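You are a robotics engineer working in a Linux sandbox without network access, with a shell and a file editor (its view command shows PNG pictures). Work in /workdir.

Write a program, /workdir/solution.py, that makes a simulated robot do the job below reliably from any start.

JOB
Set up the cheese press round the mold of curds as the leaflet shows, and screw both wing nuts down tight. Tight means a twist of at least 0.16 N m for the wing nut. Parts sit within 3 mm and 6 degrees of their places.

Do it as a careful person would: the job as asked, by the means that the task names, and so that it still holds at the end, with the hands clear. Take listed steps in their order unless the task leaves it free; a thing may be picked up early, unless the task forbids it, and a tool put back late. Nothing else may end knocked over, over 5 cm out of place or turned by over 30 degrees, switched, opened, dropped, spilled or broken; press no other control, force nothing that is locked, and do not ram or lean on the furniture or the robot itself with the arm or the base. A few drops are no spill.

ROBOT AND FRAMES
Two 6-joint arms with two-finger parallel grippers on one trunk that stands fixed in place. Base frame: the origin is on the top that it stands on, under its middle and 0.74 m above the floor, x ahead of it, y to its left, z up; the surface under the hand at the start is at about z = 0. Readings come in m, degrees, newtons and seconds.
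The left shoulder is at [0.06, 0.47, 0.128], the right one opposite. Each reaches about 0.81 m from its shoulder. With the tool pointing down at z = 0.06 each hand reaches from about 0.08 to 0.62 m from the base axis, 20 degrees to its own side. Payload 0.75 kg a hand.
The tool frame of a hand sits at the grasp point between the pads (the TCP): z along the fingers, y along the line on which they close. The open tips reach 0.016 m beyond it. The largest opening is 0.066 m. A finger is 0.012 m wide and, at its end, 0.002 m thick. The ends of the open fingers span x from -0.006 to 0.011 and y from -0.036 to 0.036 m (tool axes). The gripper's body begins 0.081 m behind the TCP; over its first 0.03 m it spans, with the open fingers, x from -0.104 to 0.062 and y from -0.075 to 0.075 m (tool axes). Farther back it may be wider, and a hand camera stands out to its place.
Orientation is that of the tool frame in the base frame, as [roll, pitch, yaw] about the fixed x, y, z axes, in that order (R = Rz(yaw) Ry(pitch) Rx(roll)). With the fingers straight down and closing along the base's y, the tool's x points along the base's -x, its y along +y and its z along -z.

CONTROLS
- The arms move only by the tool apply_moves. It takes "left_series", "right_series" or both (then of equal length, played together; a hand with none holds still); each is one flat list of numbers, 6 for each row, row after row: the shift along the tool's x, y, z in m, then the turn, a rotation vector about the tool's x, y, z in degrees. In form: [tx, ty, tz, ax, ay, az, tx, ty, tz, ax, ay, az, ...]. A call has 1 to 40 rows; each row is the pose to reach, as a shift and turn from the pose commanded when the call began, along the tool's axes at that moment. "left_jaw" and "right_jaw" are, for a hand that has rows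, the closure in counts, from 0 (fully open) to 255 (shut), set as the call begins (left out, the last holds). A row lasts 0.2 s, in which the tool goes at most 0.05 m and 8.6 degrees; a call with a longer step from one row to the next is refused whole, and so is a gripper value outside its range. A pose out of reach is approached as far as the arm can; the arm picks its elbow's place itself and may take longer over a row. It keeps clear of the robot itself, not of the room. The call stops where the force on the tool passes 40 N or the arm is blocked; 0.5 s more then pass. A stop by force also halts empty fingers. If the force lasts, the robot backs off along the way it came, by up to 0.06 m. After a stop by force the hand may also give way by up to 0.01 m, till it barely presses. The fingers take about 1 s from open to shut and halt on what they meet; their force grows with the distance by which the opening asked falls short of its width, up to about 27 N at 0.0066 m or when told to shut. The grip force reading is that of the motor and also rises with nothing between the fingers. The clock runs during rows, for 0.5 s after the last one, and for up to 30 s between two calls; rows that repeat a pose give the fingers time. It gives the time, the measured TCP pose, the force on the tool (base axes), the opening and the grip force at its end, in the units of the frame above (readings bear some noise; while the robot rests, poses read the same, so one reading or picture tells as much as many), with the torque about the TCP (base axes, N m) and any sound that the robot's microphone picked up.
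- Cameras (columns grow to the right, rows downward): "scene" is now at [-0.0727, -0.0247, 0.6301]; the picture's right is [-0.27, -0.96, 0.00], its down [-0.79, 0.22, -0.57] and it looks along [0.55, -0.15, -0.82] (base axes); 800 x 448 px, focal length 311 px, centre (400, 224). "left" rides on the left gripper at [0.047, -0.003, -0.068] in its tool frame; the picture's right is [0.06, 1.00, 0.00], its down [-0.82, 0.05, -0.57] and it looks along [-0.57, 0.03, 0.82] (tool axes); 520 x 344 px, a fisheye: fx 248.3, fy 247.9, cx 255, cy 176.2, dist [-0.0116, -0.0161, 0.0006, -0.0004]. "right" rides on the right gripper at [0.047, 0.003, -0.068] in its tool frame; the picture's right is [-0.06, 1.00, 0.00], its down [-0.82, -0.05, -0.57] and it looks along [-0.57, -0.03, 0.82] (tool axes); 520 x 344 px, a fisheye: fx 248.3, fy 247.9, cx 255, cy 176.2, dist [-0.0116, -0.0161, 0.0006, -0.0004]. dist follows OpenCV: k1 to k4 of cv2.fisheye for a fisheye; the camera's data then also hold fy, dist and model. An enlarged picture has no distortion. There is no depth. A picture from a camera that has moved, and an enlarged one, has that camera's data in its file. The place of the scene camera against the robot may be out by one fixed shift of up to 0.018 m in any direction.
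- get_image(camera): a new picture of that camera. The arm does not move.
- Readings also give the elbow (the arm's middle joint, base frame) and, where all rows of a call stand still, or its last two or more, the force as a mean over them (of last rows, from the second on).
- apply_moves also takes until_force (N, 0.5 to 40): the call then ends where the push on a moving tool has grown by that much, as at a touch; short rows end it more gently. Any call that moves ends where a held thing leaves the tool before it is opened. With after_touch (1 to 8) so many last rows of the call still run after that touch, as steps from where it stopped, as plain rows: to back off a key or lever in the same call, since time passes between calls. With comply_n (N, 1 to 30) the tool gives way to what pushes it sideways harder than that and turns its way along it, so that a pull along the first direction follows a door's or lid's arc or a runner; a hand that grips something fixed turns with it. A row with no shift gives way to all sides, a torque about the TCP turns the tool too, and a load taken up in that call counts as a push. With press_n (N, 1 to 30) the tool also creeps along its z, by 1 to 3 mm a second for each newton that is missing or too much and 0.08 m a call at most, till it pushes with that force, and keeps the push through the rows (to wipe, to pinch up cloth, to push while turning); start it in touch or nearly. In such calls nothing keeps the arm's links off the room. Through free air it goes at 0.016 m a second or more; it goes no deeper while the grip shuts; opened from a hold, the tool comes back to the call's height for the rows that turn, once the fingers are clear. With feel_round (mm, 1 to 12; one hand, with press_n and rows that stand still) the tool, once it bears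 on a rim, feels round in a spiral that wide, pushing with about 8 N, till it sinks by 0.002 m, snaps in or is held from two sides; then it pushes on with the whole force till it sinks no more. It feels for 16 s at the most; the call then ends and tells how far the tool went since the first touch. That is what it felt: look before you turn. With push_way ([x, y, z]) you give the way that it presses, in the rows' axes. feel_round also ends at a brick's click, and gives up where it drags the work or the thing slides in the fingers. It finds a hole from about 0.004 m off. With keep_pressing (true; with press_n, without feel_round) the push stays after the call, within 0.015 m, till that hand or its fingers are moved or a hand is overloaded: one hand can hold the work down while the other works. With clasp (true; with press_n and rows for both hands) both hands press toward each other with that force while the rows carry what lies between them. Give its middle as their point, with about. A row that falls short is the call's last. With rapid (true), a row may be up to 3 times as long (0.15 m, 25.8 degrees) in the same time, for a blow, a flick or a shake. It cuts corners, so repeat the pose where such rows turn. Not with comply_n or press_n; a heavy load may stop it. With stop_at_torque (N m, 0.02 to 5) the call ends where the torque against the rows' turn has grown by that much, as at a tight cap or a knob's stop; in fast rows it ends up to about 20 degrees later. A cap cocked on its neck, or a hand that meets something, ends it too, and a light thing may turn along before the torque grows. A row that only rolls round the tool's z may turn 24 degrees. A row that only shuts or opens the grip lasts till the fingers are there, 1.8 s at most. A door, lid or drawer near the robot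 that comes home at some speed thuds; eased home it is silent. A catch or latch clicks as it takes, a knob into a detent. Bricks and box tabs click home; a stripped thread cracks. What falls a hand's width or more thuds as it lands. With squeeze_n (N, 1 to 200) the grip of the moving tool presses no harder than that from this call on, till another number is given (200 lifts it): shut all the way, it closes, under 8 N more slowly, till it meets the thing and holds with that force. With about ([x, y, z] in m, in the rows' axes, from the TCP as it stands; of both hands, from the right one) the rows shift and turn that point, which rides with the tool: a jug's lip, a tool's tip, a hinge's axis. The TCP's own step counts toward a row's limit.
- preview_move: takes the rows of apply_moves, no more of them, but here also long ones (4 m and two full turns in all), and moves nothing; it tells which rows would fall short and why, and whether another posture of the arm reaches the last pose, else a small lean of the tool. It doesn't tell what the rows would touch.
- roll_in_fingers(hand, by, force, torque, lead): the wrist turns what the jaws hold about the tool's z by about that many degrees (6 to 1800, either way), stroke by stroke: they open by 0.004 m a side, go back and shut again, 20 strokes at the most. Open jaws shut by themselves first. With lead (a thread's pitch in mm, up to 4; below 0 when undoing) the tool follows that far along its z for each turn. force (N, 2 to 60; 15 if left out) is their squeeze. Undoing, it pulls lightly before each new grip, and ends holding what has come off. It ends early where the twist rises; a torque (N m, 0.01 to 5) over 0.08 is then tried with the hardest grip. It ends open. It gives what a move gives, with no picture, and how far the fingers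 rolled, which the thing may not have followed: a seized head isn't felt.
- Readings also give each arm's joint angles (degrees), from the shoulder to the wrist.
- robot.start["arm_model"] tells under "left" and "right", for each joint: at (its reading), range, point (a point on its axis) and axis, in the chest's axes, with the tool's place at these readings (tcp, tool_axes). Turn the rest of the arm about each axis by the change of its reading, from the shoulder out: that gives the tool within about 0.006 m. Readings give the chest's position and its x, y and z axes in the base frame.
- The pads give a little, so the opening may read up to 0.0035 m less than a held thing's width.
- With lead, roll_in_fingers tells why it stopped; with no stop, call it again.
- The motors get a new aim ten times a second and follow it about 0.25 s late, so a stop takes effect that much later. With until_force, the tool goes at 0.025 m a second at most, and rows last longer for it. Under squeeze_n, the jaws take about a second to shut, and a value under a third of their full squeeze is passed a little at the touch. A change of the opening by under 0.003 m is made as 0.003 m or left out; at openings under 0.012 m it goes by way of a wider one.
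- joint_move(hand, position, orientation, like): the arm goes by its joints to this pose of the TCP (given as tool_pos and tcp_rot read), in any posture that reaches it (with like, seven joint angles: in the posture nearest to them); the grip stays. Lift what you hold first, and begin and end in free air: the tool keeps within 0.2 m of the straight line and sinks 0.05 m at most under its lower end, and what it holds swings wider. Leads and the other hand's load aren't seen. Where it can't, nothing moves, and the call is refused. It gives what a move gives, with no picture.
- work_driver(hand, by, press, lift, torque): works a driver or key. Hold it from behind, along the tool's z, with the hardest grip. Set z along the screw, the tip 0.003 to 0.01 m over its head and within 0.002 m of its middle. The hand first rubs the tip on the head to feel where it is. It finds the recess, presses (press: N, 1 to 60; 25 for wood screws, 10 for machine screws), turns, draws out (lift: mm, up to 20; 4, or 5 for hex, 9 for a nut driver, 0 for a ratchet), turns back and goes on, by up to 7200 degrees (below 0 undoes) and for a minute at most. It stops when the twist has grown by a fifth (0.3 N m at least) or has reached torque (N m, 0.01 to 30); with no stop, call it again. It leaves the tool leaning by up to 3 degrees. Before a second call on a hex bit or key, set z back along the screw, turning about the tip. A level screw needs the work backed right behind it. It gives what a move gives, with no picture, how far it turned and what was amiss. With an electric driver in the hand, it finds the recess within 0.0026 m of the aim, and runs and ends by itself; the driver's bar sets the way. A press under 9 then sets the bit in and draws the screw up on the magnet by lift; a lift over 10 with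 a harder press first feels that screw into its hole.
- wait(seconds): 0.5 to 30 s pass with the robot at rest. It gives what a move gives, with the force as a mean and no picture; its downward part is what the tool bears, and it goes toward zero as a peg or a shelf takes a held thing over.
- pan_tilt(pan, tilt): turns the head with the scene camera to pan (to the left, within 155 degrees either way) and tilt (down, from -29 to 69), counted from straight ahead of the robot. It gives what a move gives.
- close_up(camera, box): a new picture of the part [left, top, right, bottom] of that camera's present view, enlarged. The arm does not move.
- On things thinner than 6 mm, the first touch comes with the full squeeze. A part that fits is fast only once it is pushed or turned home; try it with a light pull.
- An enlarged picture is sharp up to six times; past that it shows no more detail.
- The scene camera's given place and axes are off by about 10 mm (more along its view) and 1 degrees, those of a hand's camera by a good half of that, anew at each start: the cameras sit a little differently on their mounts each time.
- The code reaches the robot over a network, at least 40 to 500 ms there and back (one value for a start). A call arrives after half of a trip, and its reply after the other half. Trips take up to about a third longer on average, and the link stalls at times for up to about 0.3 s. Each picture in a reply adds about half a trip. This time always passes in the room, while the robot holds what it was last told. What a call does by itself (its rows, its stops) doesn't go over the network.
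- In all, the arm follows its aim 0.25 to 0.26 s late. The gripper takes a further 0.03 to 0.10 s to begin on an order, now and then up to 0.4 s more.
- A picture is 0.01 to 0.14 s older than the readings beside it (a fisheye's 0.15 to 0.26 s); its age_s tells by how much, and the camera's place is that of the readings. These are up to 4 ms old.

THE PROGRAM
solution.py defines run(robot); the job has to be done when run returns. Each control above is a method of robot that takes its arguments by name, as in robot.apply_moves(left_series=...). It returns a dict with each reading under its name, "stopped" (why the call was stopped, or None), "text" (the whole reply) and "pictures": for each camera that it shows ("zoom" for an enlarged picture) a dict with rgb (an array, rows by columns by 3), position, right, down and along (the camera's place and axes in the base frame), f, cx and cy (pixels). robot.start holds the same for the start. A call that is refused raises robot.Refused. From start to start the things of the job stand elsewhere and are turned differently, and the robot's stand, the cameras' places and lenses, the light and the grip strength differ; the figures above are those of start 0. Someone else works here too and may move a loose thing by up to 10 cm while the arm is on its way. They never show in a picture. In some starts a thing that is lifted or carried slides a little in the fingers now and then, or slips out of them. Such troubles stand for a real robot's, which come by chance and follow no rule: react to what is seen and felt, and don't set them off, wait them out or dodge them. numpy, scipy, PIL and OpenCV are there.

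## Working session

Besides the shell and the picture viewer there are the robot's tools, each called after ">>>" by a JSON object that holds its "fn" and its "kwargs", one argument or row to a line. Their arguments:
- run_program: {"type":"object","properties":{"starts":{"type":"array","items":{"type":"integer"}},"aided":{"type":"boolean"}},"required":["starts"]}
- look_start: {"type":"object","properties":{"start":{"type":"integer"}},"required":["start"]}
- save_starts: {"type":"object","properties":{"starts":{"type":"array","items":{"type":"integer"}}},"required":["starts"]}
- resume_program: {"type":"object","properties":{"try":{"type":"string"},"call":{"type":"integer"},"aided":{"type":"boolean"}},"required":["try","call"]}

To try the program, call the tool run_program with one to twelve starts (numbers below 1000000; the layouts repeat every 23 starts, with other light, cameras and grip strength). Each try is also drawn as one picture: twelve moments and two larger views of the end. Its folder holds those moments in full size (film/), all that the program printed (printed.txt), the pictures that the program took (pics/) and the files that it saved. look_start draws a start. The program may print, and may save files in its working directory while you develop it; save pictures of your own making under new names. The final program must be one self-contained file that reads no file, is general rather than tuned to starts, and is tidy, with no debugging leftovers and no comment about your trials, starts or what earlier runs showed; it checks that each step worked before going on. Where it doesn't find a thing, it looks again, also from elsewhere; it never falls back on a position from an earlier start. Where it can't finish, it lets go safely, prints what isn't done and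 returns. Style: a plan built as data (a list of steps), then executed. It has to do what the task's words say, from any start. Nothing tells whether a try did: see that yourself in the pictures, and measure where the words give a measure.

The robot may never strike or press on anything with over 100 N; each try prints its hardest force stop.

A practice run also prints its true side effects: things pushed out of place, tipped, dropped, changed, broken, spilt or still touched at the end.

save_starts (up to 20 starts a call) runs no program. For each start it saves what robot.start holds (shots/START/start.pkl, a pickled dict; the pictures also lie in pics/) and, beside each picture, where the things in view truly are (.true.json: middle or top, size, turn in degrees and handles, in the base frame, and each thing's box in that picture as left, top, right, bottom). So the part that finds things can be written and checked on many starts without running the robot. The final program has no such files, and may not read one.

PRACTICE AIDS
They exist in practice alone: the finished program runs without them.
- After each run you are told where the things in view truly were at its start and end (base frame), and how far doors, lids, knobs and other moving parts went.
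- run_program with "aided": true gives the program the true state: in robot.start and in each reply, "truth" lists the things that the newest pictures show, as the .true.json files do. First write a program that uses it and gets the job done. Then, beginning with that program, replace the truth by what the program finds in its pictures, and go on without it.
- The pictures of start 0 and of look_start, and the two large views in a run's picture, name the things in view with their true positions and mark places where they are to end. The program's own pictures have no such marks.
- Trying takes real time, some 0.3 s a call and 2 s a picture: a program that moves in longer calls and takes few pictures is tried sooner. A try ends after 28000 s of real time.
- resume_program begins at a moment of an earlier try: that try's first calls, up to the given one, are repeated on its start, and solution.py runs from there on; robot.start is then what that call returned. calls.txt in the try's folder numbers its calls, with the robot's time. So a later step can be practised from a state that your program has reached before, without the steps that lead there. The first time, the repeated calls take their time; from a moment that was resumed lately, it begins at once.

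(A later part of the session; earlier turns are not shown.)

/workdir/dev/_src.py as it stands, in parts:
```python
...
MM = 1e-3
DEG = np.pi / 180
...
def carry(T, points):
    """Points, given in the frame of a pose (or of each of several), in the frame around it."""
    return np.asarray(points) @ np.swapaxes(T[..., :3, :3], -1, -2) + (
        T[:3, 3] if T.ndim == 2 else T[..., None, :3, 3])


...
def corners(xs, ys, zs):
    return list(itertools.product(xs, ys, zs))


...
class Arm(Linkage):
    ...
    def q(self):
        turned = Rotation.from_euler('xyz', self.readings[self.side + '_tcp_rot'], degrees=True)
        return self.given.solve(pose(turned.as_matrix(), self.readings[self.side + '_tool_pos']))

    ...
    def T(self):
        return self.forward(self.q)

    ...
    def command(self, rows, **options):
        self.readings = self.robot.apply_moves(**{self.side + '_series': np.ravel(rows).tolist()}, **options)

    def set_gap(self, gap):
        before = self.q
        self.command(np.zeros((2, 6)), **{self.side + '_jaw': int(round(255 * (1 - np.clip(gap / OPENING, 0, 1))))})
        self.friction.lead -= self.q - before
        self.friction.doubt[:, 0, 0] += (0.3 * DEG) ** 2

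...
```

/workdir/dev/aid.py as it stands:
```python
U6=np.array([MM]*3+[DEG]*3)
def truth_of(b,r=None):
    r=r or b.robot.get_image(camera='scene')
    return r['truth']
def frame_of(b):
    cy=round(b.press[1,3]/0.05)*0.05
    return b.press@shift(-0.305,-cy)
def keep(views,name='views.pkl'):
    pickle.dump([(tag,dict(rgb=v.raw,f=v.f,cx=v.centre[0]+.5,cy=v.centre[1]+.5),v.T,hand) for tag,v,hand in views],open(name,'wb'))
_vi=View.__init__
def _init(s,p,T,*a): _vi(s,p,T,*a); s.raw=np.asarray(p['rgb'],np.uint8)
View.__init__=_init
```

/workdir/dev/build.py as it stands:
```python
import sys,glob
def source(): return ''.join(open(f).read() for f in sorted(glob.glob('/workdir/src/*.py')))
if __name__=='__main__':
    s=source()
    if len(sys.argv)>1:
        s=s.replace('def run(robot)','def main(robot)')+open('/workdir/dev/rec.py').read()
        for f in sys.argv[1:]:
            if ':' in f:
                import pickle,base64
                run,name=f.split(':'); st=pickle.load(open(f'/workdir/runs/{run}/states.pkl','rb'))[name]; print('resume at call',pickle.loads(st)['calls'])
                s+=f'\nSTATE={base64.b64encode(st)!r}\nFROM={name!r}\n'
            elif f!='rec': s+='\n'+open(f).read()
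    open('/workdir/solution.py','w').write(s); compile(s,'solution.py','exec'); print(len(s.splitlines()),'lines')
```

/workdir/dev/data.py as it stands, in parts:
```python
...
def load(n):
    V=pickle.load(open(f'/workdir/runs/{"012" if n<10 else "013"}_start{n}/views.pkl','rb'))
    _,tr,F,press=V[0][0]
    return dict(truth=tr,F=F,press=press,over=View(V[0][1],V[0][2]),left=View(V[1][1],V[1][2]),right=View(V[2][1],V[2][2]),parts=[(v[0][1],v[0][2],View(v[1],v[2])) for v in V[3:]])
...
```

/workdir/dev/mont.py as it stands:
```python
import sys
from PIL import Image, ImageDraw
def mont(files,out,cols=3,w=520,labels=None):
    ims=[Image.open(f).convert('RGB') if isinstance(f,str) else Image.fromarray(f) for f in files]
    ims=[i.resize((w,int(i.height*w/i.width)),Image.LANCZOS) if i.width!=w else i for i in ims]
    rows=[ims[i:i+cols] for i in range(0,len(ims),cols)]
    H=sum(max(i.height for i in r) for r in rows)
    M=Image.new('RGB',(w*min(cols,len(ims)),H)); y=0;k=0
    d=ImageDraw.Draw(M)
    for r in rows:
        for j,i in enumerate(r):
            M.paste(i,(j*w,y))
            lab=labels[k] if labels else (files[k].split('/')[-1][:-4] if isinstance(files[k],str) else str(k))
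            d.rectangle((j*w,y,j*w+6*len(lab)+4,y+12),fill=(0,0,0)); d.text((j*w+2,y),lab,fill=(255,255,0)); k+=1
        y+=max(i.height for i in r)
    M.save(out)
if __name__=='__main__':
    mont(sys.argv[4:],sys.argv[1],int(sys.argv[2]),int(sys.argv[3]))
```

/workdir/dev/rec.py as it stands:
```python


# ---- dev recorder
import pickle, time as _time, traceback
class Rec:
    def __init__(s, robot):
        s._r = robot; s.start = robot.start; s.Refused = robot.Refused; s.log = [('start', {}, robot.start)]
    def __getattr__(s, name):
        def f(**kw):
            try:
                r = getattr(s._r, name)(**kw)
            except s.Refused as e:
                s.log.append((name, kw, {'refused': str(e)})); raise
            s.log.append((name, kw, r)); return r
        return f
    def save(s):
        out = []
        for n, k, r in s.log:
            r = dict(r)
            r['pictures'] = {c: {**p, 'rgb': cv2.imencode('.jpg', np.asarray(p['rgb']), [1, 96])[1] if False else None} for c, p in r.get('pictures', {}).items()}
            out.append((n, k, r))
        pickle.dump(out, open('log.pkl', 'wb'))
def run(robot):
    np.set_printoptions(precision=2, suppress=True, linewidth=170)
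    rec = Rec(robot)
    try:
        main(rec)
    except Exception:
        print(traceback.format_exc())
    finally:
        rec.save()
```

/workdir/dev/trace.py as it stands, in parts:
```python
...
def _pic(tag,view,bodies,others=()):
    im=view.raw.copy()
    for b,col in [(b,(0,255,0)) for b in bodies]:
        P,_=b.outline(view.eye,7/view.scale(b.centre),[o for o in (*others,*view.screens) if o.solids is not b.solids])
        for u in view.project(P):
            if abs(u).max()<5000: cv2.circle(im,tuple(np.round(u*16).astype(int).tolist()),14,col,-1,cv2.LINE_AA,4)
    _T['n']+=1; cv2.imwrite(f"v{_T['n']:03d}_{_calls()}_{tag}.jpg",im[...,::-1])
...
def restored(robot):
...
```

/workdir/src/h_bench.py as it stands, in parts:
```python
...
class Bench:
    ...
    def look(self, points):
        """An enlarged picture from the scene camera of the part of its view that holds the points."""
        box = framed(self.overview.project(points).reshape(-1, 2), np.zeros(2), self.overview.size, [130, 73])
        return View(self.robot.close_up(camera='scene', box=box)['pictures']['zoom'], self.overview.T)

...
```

>>> {"fn": "resume_program", "kwargs": {
  "try": "019_start4",
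  "call": 369,
  "aided": true
}}

```text
start 4: the program ran to its end; ended at 894 s after 98 calls; force stops 0; side effects: cp nut1 is still touched; picture: runs/020_start4/film.png
truly, at the start (base frame, m): drip pan middle [0.183, 0.321, 0.021], turned 6.0 degrees; cheese mold middle [0.473, 0.351, 0.053], turned 65.0 degrees; follower disc middle [0.358, -0.229, 0.026], turned 158.0 degrees; pusher block middle [0.396, -0.43, 0.035], turned 18.0 degrees; cross bar middle [0.455, -0.305, 0.02], turned -90.0 degrees; thrust collar middle [0.251, -0.257, 0.017], turned 81.0 degrees; thrust collar middle [0.17, -0.269, 0.007], turned 28.0 degrees; wing nut middle [0.223, -0.354, 0.019], turned -161.0 degrees; wing nut middle [0.249, -0.44, 0.019], turned -141.0 degrees; cheese press base middle [0.305, 0.0, 0.095], turned -90.0 degrees; blue peg board middle [0.355, -0.305, 0.009], turned -90.0 degrees; cheese press leaflet middle [0.645, 0.0, 0.133], turned -90.0 degrees; blue cutting board middle [0.32, 0.346, 0.005], turned -100.0 degrees
truly, at the end (base frame, m): drip pan middle [0.305, -0.001, 0.044], turned 3.0 degrees; cheese mold middle [0.305, 0.001, 0.079], turned 25.0 degrees; follower disc middle [0.306, 0.0, 0.105], turned -174.0 degrees; pusher block middle [0.307, 0.001, 0.124], turned 68.0 degrees; cross bar middle [0.305, 0.0, 0.159], turned -90.0 degrees; thrust collar middle [0.305, -0.1, 0.176], turned 92.0 degrees; thrust collar middle [0.305, 0.099, 0.176], turned -49.0 degrees; wing nut middle [0.223, -0.354, 0.019], turned -161.0 degrees; wing nut middle [0.305, -0.1, 0.202], turned -110.0 degrees; cheese press base middle [0.305, 0.0, 0.095], turned -90.0 degrees; blue peg board middle [0.355, -0.305, 0.009], turned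 -90.0 degrees; blue cutting board middle [0.32, 0.346, 0.005], turned -100.0 degrees; cheese press leaflet middle [0.645, 0.0, 0.133], turned -90.0 degrees
[1] STEP right wing nut t 712.5 712.5
[5]  seen nut 0.77 [ 244.52 -438.83   18.92] tilt 89.3 roll 18 err [-0.29 -0.19 -0.08]
[5]  no move 0.0
[5]  move right cost 3.41 width 41 open 55 gripcost 0.3 lean 37 52 to [ 300.  -370.     9.8] 0 0.5 s
[15]   align 6 calls [ 0.  -1.1 14.3 -0.1  0.1  0.1]
[19] SETBACK the fingers missed the part
[23] survey 2 s {'nut': [[243, -438, 19], [218, -351, 19]]}
[23] STEP right wing nut t 712.5 754.2
[27]  seen nut 0.83 [ 244.44 -438.73   18.25] tilt 88.8 roll 19 err [-0.36 -0.1  -0.75]
[27]  no move 0.0
[27]  move right cost 3.40 width 41 open 55 gripcost 0.3 lean 36 52 to [ 300.  -370.     9.8] 0 0.3 s
[39]   align 6 calls [-0.8 -0.9 14.8 -0.4  0.6  0.4]
[43] SETBACK the fingers missed the part
[47] survey 2 s {'nut': [[251, -430, 19], [218, -352, 19]]}
[47] STEP right wing nut t 712.5 802.8
[51]  seen nut 0.79 [ 251.96 -431.61   18.33] tilt 90.1 roll 19 err [ 0.13 -0.95 -0.67]
[51]  no move 0.0
[51]  move right cost 3.34 width 41 open 55 gripcost 0.3 lean 45 45 to [ 380.  -300.     9.8] 0 0.2 s
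[62]   held nut 0.84 [-0.5  1.   0.5  0.8 -0.7  0.3] gap 39.2 err [ 0.22 -0.96 -1.38]
[65]   held nut 0.80 [-0.7  0.1  0.2 -0.   3.9 -0.9] gap 39.2 err [-0.46  0.52 -0.26]
[70]   lowered [ 380.5 -299.6   14.3] -> [ 380.6 -299.8   10.2] left 0.4 [1.0, -0.6, 1.8] err [-0.69  0.21 -0.28]
[78]  seen nut 0.87 [ 380.31 -300.06   20.94] tilt 0.1 roll -0 err [ 0.07 -0.01 -0.06]
[78]  move right cost 0.19 width 42 open 56 gripcost 0.0 lean 0 0 to [301.85 -98.81 182.43] 0 0.0 s
[86]   held nut 0.82 [-0.7  1.   0.9  0.3 -0.  -0.1] gap 40.8 err [-0.03 -1.13 -1.47]
[90]   held nut 0.84 [-1.3 -0.2  0.8 -0.5  2.7 -0.2] gap 40.8 err [ 1.19 -1.26 -1.8 ]
[98]   lowered [302.5 -98.7 194.6] -> [303.  -99.1 188.2] left 11.7 [3.3, 3.4, 13.0] err [ 0.98 -0.41 -2.34]
[98] STEP held t 712.5 893.6
cpu 26
```

```bash
cd /workdir; python3 - <<'E'
import pickle
L=pickle.load(open('runs/020_start4/log.pkl','rb'))
for i in list(range(7,20))+list(range(55,62)):
    n,k,r=L[i]
    if n=='apply_moves': print(i,r['right_tool_pos'],r['right_joint angles'],r['right_ft_force'],r['right_finger_gap'],r['stopped'],[l for l in r['text'].split('\n') if not l.startswith(('left','right_','clock','chest','head','right joints'))])
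E
cd runs/020_start4; ls *.jpg | tr '\n' ' '; ls pics | tail -30 | tr '\n' ' '
```

```text
7 [0.2454, -0.4257, 0.0709] [53.1, -22.0, 0.0, 154.0, -43.2, 63.0, -54.7] [2.2, 3.0, -0.2] 0.0552 None []
8 [0.2431, -0.4251, 0.0693] [53.6, -22.2, 0.0, 154.3, -42.9, 62.8, -54.8] [1.0, 2.0, 0.3] 0.0552 None []
10 [0.2435, -0.4244, 0.0444] [53.5, -16.4, 0.0, 156.4, -45.9, 57.1, -48.8] [0.0, 0.9, 2.4] 0.0552 None ["right hand out of reach, approached as far as the arm can: row 4 (row 4: the arm would meet the robot's body; short by 0.01 m and 0.0 degrees)"]
11 [0.2428, -0.4249, 0.0435] [53.5, -16.4, 0.0, 156.6, -45.9, 56.8, -48.7] [-0.4, 1.4, 1.7] 0.0552 None ["right hand out of reach, approached as far as the arm can: row 1 (row 1: the arm would meet the robot's body; short by 0.004 m and 0.0 degrees)"]
12 [0.2426, -0.4257, 0.0434] [53.3, -16.3, 0.0, 156.6, -45.9, 56.8, -48.9] [-0.4, 1.2, 1.2] 0.0552 None ["right hand out of reach, approached as far as the arm can: row 2 (row 2: the arm would meet the robot's body; short by 0.006 m and 0.0 degrees)"]
13 [0.2428, -0.4254, 0.0446] [53.3, -16.8, 0.0, 156.7, -45.8, 56.9, -48.9] [0.3, 1.6, 1.7] 0.0552 None ["right hand out of reach, approached as far as the arm can: row 2 (row 2: the arm would meet the robot's body; short by 0.005 m and 0.0 degrees)"]
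14 [0.2427, -0.4255, 0.0445] [53.3, -16.8, 0.0, 156.7, -45.8, 56.9, -49.0] [1.2, 2.4, -2.5] 0.0552 None ["right hand out of reach, approached as far as the arm can: row 2 (row 2: the arm would meet the robot's body; short by 0.007 m and 0.0 degrees)"]
15 [0.2423, -0.4257, 0.0428] [53.2, -16.4, 0.0, 156.7, -45.8, 56.6, -49.0] [-1.2, 0.5, 2.0] 0.0552 None []
17 [0.2419, -0.4262, 0.0427] [53.2, -16.4, 0.0, 156.7, -45.7, 56.7, -49.5] [0.4, -0.6, -2.1] 0.0552 None ["right hand out of reach, approached as far as the arm can: row 2 (row 2: the arm would meet the robot's body; short by 0.007 m and 0.0 degrees)"]
18 [0.2417, -0.4263, 0.0429] [53.3, -16.4, 0.0, 156.7, -45.7, 56.9, -49.3] [-0.2, 2.5, -1.7] 0.0 None []
19 [0.2411, -0.4274, 0.1015] [53.0, -29.1, 0.0, 150.9, -39.4, 69.9, -63.1] [0.0, -0.4, -3.0] 0.0 None []
55 [0.2529, -0.4133, 0.0247] [55.9, 1.8, 0.0, 148.6, -46.1, 62.7, -31.4] [0.5, 1.4, 2.6] 0.0552 None []
56 [0.2505, -0.4133, 0.0253] [55.9, 1.3, 0.0, 148.7, -45.2, 62.8, -32.6] [1.6, 2.5, -3.2] 0.0552 None []
57 [0.2507, -0.4155, 0.0246] [55.8, 1.2, 0.0, 149.1, -45.8, 62.6, -32.0] [1.8, 4.2, -2.5] 0.0552 None []
59 [0.2507, -0.4155, 0.0243] [55.7, 1.3, 0.0, 149.1, -45.8, 62.5, -31.6] [-0.7, -0.1, 2.5] 0.0552 None []
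60 [0.2509, -0.4158, 0.0236] [55.7, 1.6, 0.0, 149.1, -45.9, 62.5, -30.9] [-0.4, -1.4, 1.3] 0.0392 None []
61 [0.2496, -0.4207, 0.0634] [55.6, -7.0, 0.0, 147.5, -42.9, 71.1, -38.9] [0.6, -1.4, -3.7] 0.0392 None []
v001_5_seen_nut.jpg v002_5_seen_nut.jpg v003_27_seen_nut.jpg v004_27_seen_nut.jpg v005_51_seen_nut.jpg v006_51_seen_nut.jpg v007_62_held_nut.jpg v008_65_held_nut.jpg v009_78_seen_nut.jpg v010_78_seen_nut.jpg v011_86_held_nut.jpg v012_90_held_nut.jpg 462_zoom.json 462_zoom.png 468_zoom.json 468_zoom.png 469_zoom.json 469_zoom.png 472_zoom.json 472_zoom.png 474_zoom.json 474_zoom.png 477_zoom.json 477_zoom.png 481_zoom.json 481_zoom.png 485_zoom.json 485_zoom.png 488_zoom.json 488_zoom.png 500_zoom.json 500_zoom.png 502_zoom.json 502_zoom.png 505_zoom.json 505_zoom.png 507_zoom.json 507_zoom.png 510_zoom.json 510_zoom.png 514_zoom.json 514_zoom.png 
```

```bash
cd /workdir; cat > dev/e8.py <<'E'
def main(robot):
    b=restored(robot); a=b.arms[1]
    def rep(tag):
        r=a.readings; t=[t for t in r.get('truth',[]) if 'nut' in t['name'] and t['centre'][2]>0.1]
        print(tag,(a.T[:3,3]/MM).round(1),'q6 %.0f'%(a.q[5]/DEG),'F',a.force,'M',r['right_ft_torque'][2],'gap',round(a.gap/MM,1),[(x['centre'],x['yaw'],x['tilt']) for x in t],r['stopped'] or '',[l for l in r['text'].split('\n') if not l.startswith(('left','right_','clock','chest','head','right joints'))] or '',flush=True)
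    def roll(d,step=20,dz=0,**o):
        n=int(np.ceil(abs(d)/step)); rows=np.zeros((n+1,6)); s=np.minimum(np.arange(1,n+2)/n,1); rows[:,5]=s*d; rows[:,2]=s*dz
        a.command(rows,**o)
    def pic():
        v=a.look(carry(a.T,corners((-.03,.03),(-.04,.04),(0,.04)))); _pic('x',v,[]); a.readings={**a.readings,'truth':robot.log[-1][2].get('truth')}
    pic(); rep('start')
    a.command([[0,0,-1.5*MM,0,0,0]]*2); rep('ease')
    roll(-150-a.q[5]/DEG); rep('back')
    for i in range(7): roll(45); rep('fwd')
    pic(); rep('pic')
    for i in range(8):
        a.set_gap(0.056); rep(' open'); roll(-180); 
        if i%2==0: pic()
        a.set_gap(0); rep(' shut'); roll(180,stop_at_torque=0.15); rep('turn')
        if a.readings['stopped']: break
    pic(); rep('end')
E
python3 dev/build.py "020_start4:held" dev/aid.py dev/trace.py dev/e8.py
```

```text
resume at call 467
1623 lines
```

>>> {"fn": "resume_program", "kwargs": {
  "try": "020_start4",
  "call": 467,
  "aided": true
}}

```text
start 4: the program ran to its end; ended at 990 s after 49 calls; force stops 0; side effects: cp nut1 is still touched; picture: runs/021_start4/film.png
truly, at the start (base frame, m): drip pan middle [0.183, 0.321, 0.021], turned 6.0 degrees; cheese mold middle [0.473, 0.351, 0.053], turned 65.0 degrees; follower disc middle [0.358, -0.229, 0.026], turned 158.0 degrees; pusher block middle [0.396, -0.43, 0.035], turned 18.0 degrees; cross bar middle [0.455, -0.305, 0.02], turned -90.0 degrees; thrust collar middle [0.251, -0.257, 0.017], turned 81.0 degrees; thrust collar middle [0.17, -0.269, 0.007], turned 28.0 degrees; wing nut middle [0.223, -0.354, 0.019], turned -161.0 degrees; wing nut middle [0.249, -0.44, 0.019], turned -141.0 degrees; cheese press base middle [0.305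, 0.0, 0.095], turned -90.0 degrees; blue peg board middle [0.355, -0.305, 0.009], turned -90.0 degrees; cheese press leaflet middle [0.645, 0.0, 0.133], turned -90.0 degrees; blue cutting board middle [0.32, 0.346, 0.005], turned -100.0 degrees
truly, at the end (base frame, m): drip pan middle [0.306, -0.001, 0.044], turned 2.0 degrees; cheese mold middle [0.306, 0.0, 0.079], turned 24.0 degrees; follower disc middle [0.306, 0.0, 0.105], turned -174.0 degrees; pusher block middle [0.307, 0.0, 0.124], turned 68.0 degrees; cross bar middle [0.306, -0.001, 0.159], turned -91.0 degrees; thrust collar middle [0.305, -0.101, 0.176], turned 92.0 degrees; thrust collar middle [0.306, 0.099, 0.176], turned -49.0 degrees; wing nut middle [0.223, -0.354, 0.019], turned -161.0 degrees; wing nut middle [0.305, -0.101, 0.196], turned 85.0 degrees; cheese press base middle [0.306, -0.001, 0.095], turned -90.0 degrees; blue peg board middle [0.355, -0.305, 0.009], turned -90.0 degrees; cheese press leaflet middle [0.645, 0.0, 0.133], turned -90.0 degrees; blue cutting board middle [0.32, 0.346, 0.005], turned -100.0 degrees
1.8  207.4] q6 -5 F [-1.9 -1.  -0.1] M -0.01 gap 16.0 [([0.305, -0.1, 0.201], 85.0, 0)]  
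turn [302.5 -97.3 207. ] q6 175 F [3.5 5.8 0.7] M 0.02 gap 16.0 [([0.305, -0.1, 0.2], -96.0, 0)]  
 open [ 302.1 -100.3  207. ] q6 175 F [0.9 2.6 1. ] M 0.05 gap 55.6 [([0.305, -0.1, 0.2], -96.0, 0)]  
 shut [ 300.1 -101.4  205.4] q6 -4 F [-0.2  0.7  0.6] M 0.02 gap 16.0 [([0.305, -0.1, 0.2], -96.0, 0)]  
turn [302.6 -97.2 205. ] q6 175 F [ 5.   8.1 -0.4] M 0.08 gap 16.0 [([0.305, -0.1, 0.2], 84.0, 0)]  
 open [ 301.5 -101.   205.3] q6 175 F [0.5 0.5 0. ] M 0.05 gap 55.6 [([0.305, -0.1, 0.2], 84.0, 0)]  
 shut [ 300.3 -101.6  205.3] q6 -4 F [0.  1.5 1.7] M 0.01 gap 16.0 [([0.305, -0.1, 0.2], 84.0, 0)]  
turn [302.4 -97.3 205.1] q6 175 F [ 4.5  7.2 -2.9] M 0.07 gap 16.0 [([0.305, -0.1, 0.199], -96.0, 0)]  
 open [ 301.5 -101.9  205.2] q6 175 F [ 0.2  0.3 -0.7] M 0.08 gap 55.6 [([0.305, -0.1, 0.199], -96.0, 0)]  
 shut [ 300.  -102.   206.7] q6 -4 F [-2.7 -3.2 -0.7] M 0.02 gap 16.0 [([0.305, -0.1, 0.199], -96.0, 0)]  
turn [302.6 -97.  206.4] q6 175 F [ 5.5  7.7 -0.4] M 0.05 gap 16.0 [([0.305, -0.1, 0.199], 84.0, 0)]  
 open [ 302.  -101.8  206.4] q6 175 F [ 0.3  0.3 -0.5] M 0.0 gap 55.6 [([0.305, -0.1, 0.199], 84.0, 0)]  
 shut [ 300.2 -101.2  205.5] q6 -4 F [0.6 2.5 1. ] M 0.02 gap 16.0 [([0.305, -0.1, 0.199], 84.0, 0)]  
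turn [302.2 -97.5 205.4] q6 175 F [ 4.1  5.6 -0.7] M 0.04 gap 16.0 [([0.305, -0.101, 0.198], -96.0, 0)]  
 open [301.4 -99.5 205.5] q6 175 F [2.1 2.5 0.8] M 0.03 gap 55.6 [([0.305, -0.101, 0.198], -96.0, 0)]  
 shut [ 300.3 -101.   205.7] q6 -4 F [-1.5 -1.5  1.4] M 0.01 gap 16.0 [([0.305, -0.101, 0.198], -96.0, 0)]  
turn [302.2 -98.  205.5] q6 175 F [4.1 8.7 0.7] M 0.04 gap 16.0 [([0.305, -0.101, 0.197], 84.0, 0)]  
 open [ 302.4 -100.5  205.5] q6 175 F [1.9 3.5 1.2] M -0.01 gap 55.6 [([0.305, -0.101, 0.197], 84.0, 0)]  
 shut [ 300.3 -101.4  205.3] q6 -4 F [1.7 2.8 1.3] M 0.04 gap 16.0 [([0.305, -0.101, 0.197], 84.0, 0)]  
turn [302.3 -97.7 205. ] q6 175 F [ 3.6  6.8 -1.2] M 0.05 gap 16.0 [([0.305, -0.101, 0.197], -96.0, 0)]  
 open [ 302.1 -100.8  204.9] q6 175 F [2.2 3.8 1.3] M 0.06 gap 55.6 [([0.305, -0.101, 0.197], -96.0, 0)]  
 shut [ 299.8 -102.3  205.2] q6 -5 F [0.  1.5 0.3] M -0.02 gap 16.0 [([0.305, -0.101, 0.197], -96.0, 0)]  
turn [302.5 -97.1 205.2] q6 175 F [ 7.1 13.  -0.8] M 0.06 gap 16.0 [([0.305, -0.101, 0.196], 85.0, 0)]  
end [302.5 -97.1 205.2] q6 175 F [ 7.1 13.  -0.8] M 0.06 gap 16.0 [([0.305, -0.101, 0.196], 85.0, 0)]  
cpu 1
```

```bash
cd /workdir; head -16 runs/021_start4/printed.txt | cut -c1-220; cd runs/021_start4; python3 ../../dev/mont.py /tmp/m.png 3 480 v00[1-7]*.jpg ../020_start4/v012* ../020_start4/v007*
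```

```text
start [299.9 -98.4 213.2] q6 75 F [ 2.4  3.2 12.3] M -0.04 gap 40.8 [([0.305, -0.1, 0.202], -110.0, 0)]  
ease [299.9 -98.4 213.2] q6 75 F [ 3.2  2.5 13.1] M -0.03 gap 40.8 [([0.305, -0.1, 0.202], -110.0, 0)]  
back [ 298.2 -101.1  207.5] q6 19 F [-0.1 -1.2 -2.7] M 0.0 gap 16.0 [([0.305, -0.1, 0.202], -121.0, 0)] stopped in row 4 (right hand): the held thing left the tool; the commanded pose is now the measured one ['stopped in
fwd [297.6 -98.3 207.4] q6 64 F [ 2.3  4.5 -1.9] M 0.08 gap 15.6 [([0.305, -0.1, 0.201], -165.0, 0)]  
fwd [298.9 -95.8 207.7] q6 109 F [ 4.3  7.1 -3.1] M 0.09 gap 16.0 [([0.305, -0.1, 0.201], 151.0, 0)]  
fwd [301.7 -95.7 207.4] q6 154 F [ 6.5  9.2 -2.2] M 0.13 gap 16.0 [([0.305, -0.1, 0.201], 105.0, 0)]  
fwd [302.8 -96.6 207.5] q6 175 F [ 6.4  9.7 -6.6] M 0.08 gap 16.0 [([0.305, -0.1, 0.201], 85.0, 0)]  ['right hand out of reach, approached as far as the arm can: row 2 (row 2: joint 6 at its end (1 is at the shoulder); s
fwd [302.8 -96.6 207.5] q6 175 F [ 7.9 13.2  0.6] M 0.06 gap 16.0 [([0.305, -0.1, 0.201], 85.0, 0)]  ['right hand out of reach, approached as far as the arm can: row 1 (row 1: joint 6 at its end (1 is at the shoulder); s
fwd [302.9 -96.8 207.4] q6 175 F [ 4.4  8.7 -5.8] M 0.01 gap 16.0 [([0.305, -0.1, 0.201], 85.0, 0)]  ['right hand out of reach, approached as far as the arm can: row 1 (row 1: joint 6 at its end (1 is at the shoulder); s
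fwd [302.9 -96.7 207.5] q6 175 F [ 4.7  8.4 -6.3] M 0.04 gap 16.0 [([0.305, -0.1, 0.201], 85.0, 0)]  ['right hand out of reach, approached as far as the arm can: row 1 (row 1: joint 6 at its end (1 is at the shoulder); s
pic [302.9 -96.7 207.5] q6 175 F [ 4.7  8.4 -6.3] M 0.04 gap 16.0 [([0.305, -0.1, 0.201], 85.0, 0)]  ['right hand out of reach, approached as far as the arm can: row 1 (row 1: joint 6 at its end (1 is at the shoulder); s
 open [ 301.  -101.9  207.5] q6 175 F [-0.6 -1.5 -2. ] M 0.06 gap 55.6 [([0.305, -0.1, 0.201], 85.0, 0)]  
 shut [ 300.3 -101.8  207.4] q6 -5 F [-1.9 -1.  -0.1] M -0.01 gap 16.0 [([0.305, -0.1, 0.201], 85.0, 0)]  
turn [302.5 -97.3 207. ] q6 175 F [3.5 5.8 0.7] M 0.02 gap 16.0 [([0.305, -0.1, 0.2], -96.0, 0)]  
 open [ 302.1 -100.3  207. ] q6 175 F [0.9 2.6 1. ] M 0.05 gap 55.6 [([0.305, -0.1, 0.2], -96.0, 0)]  
 shut [ 300.1 -101.4  205.4] q6 -4 F [-0.2  0.7  0.6] M 0.02 gap 16.0 [([0.305, -0.1, 0.2], -96.0, 0)]  
```

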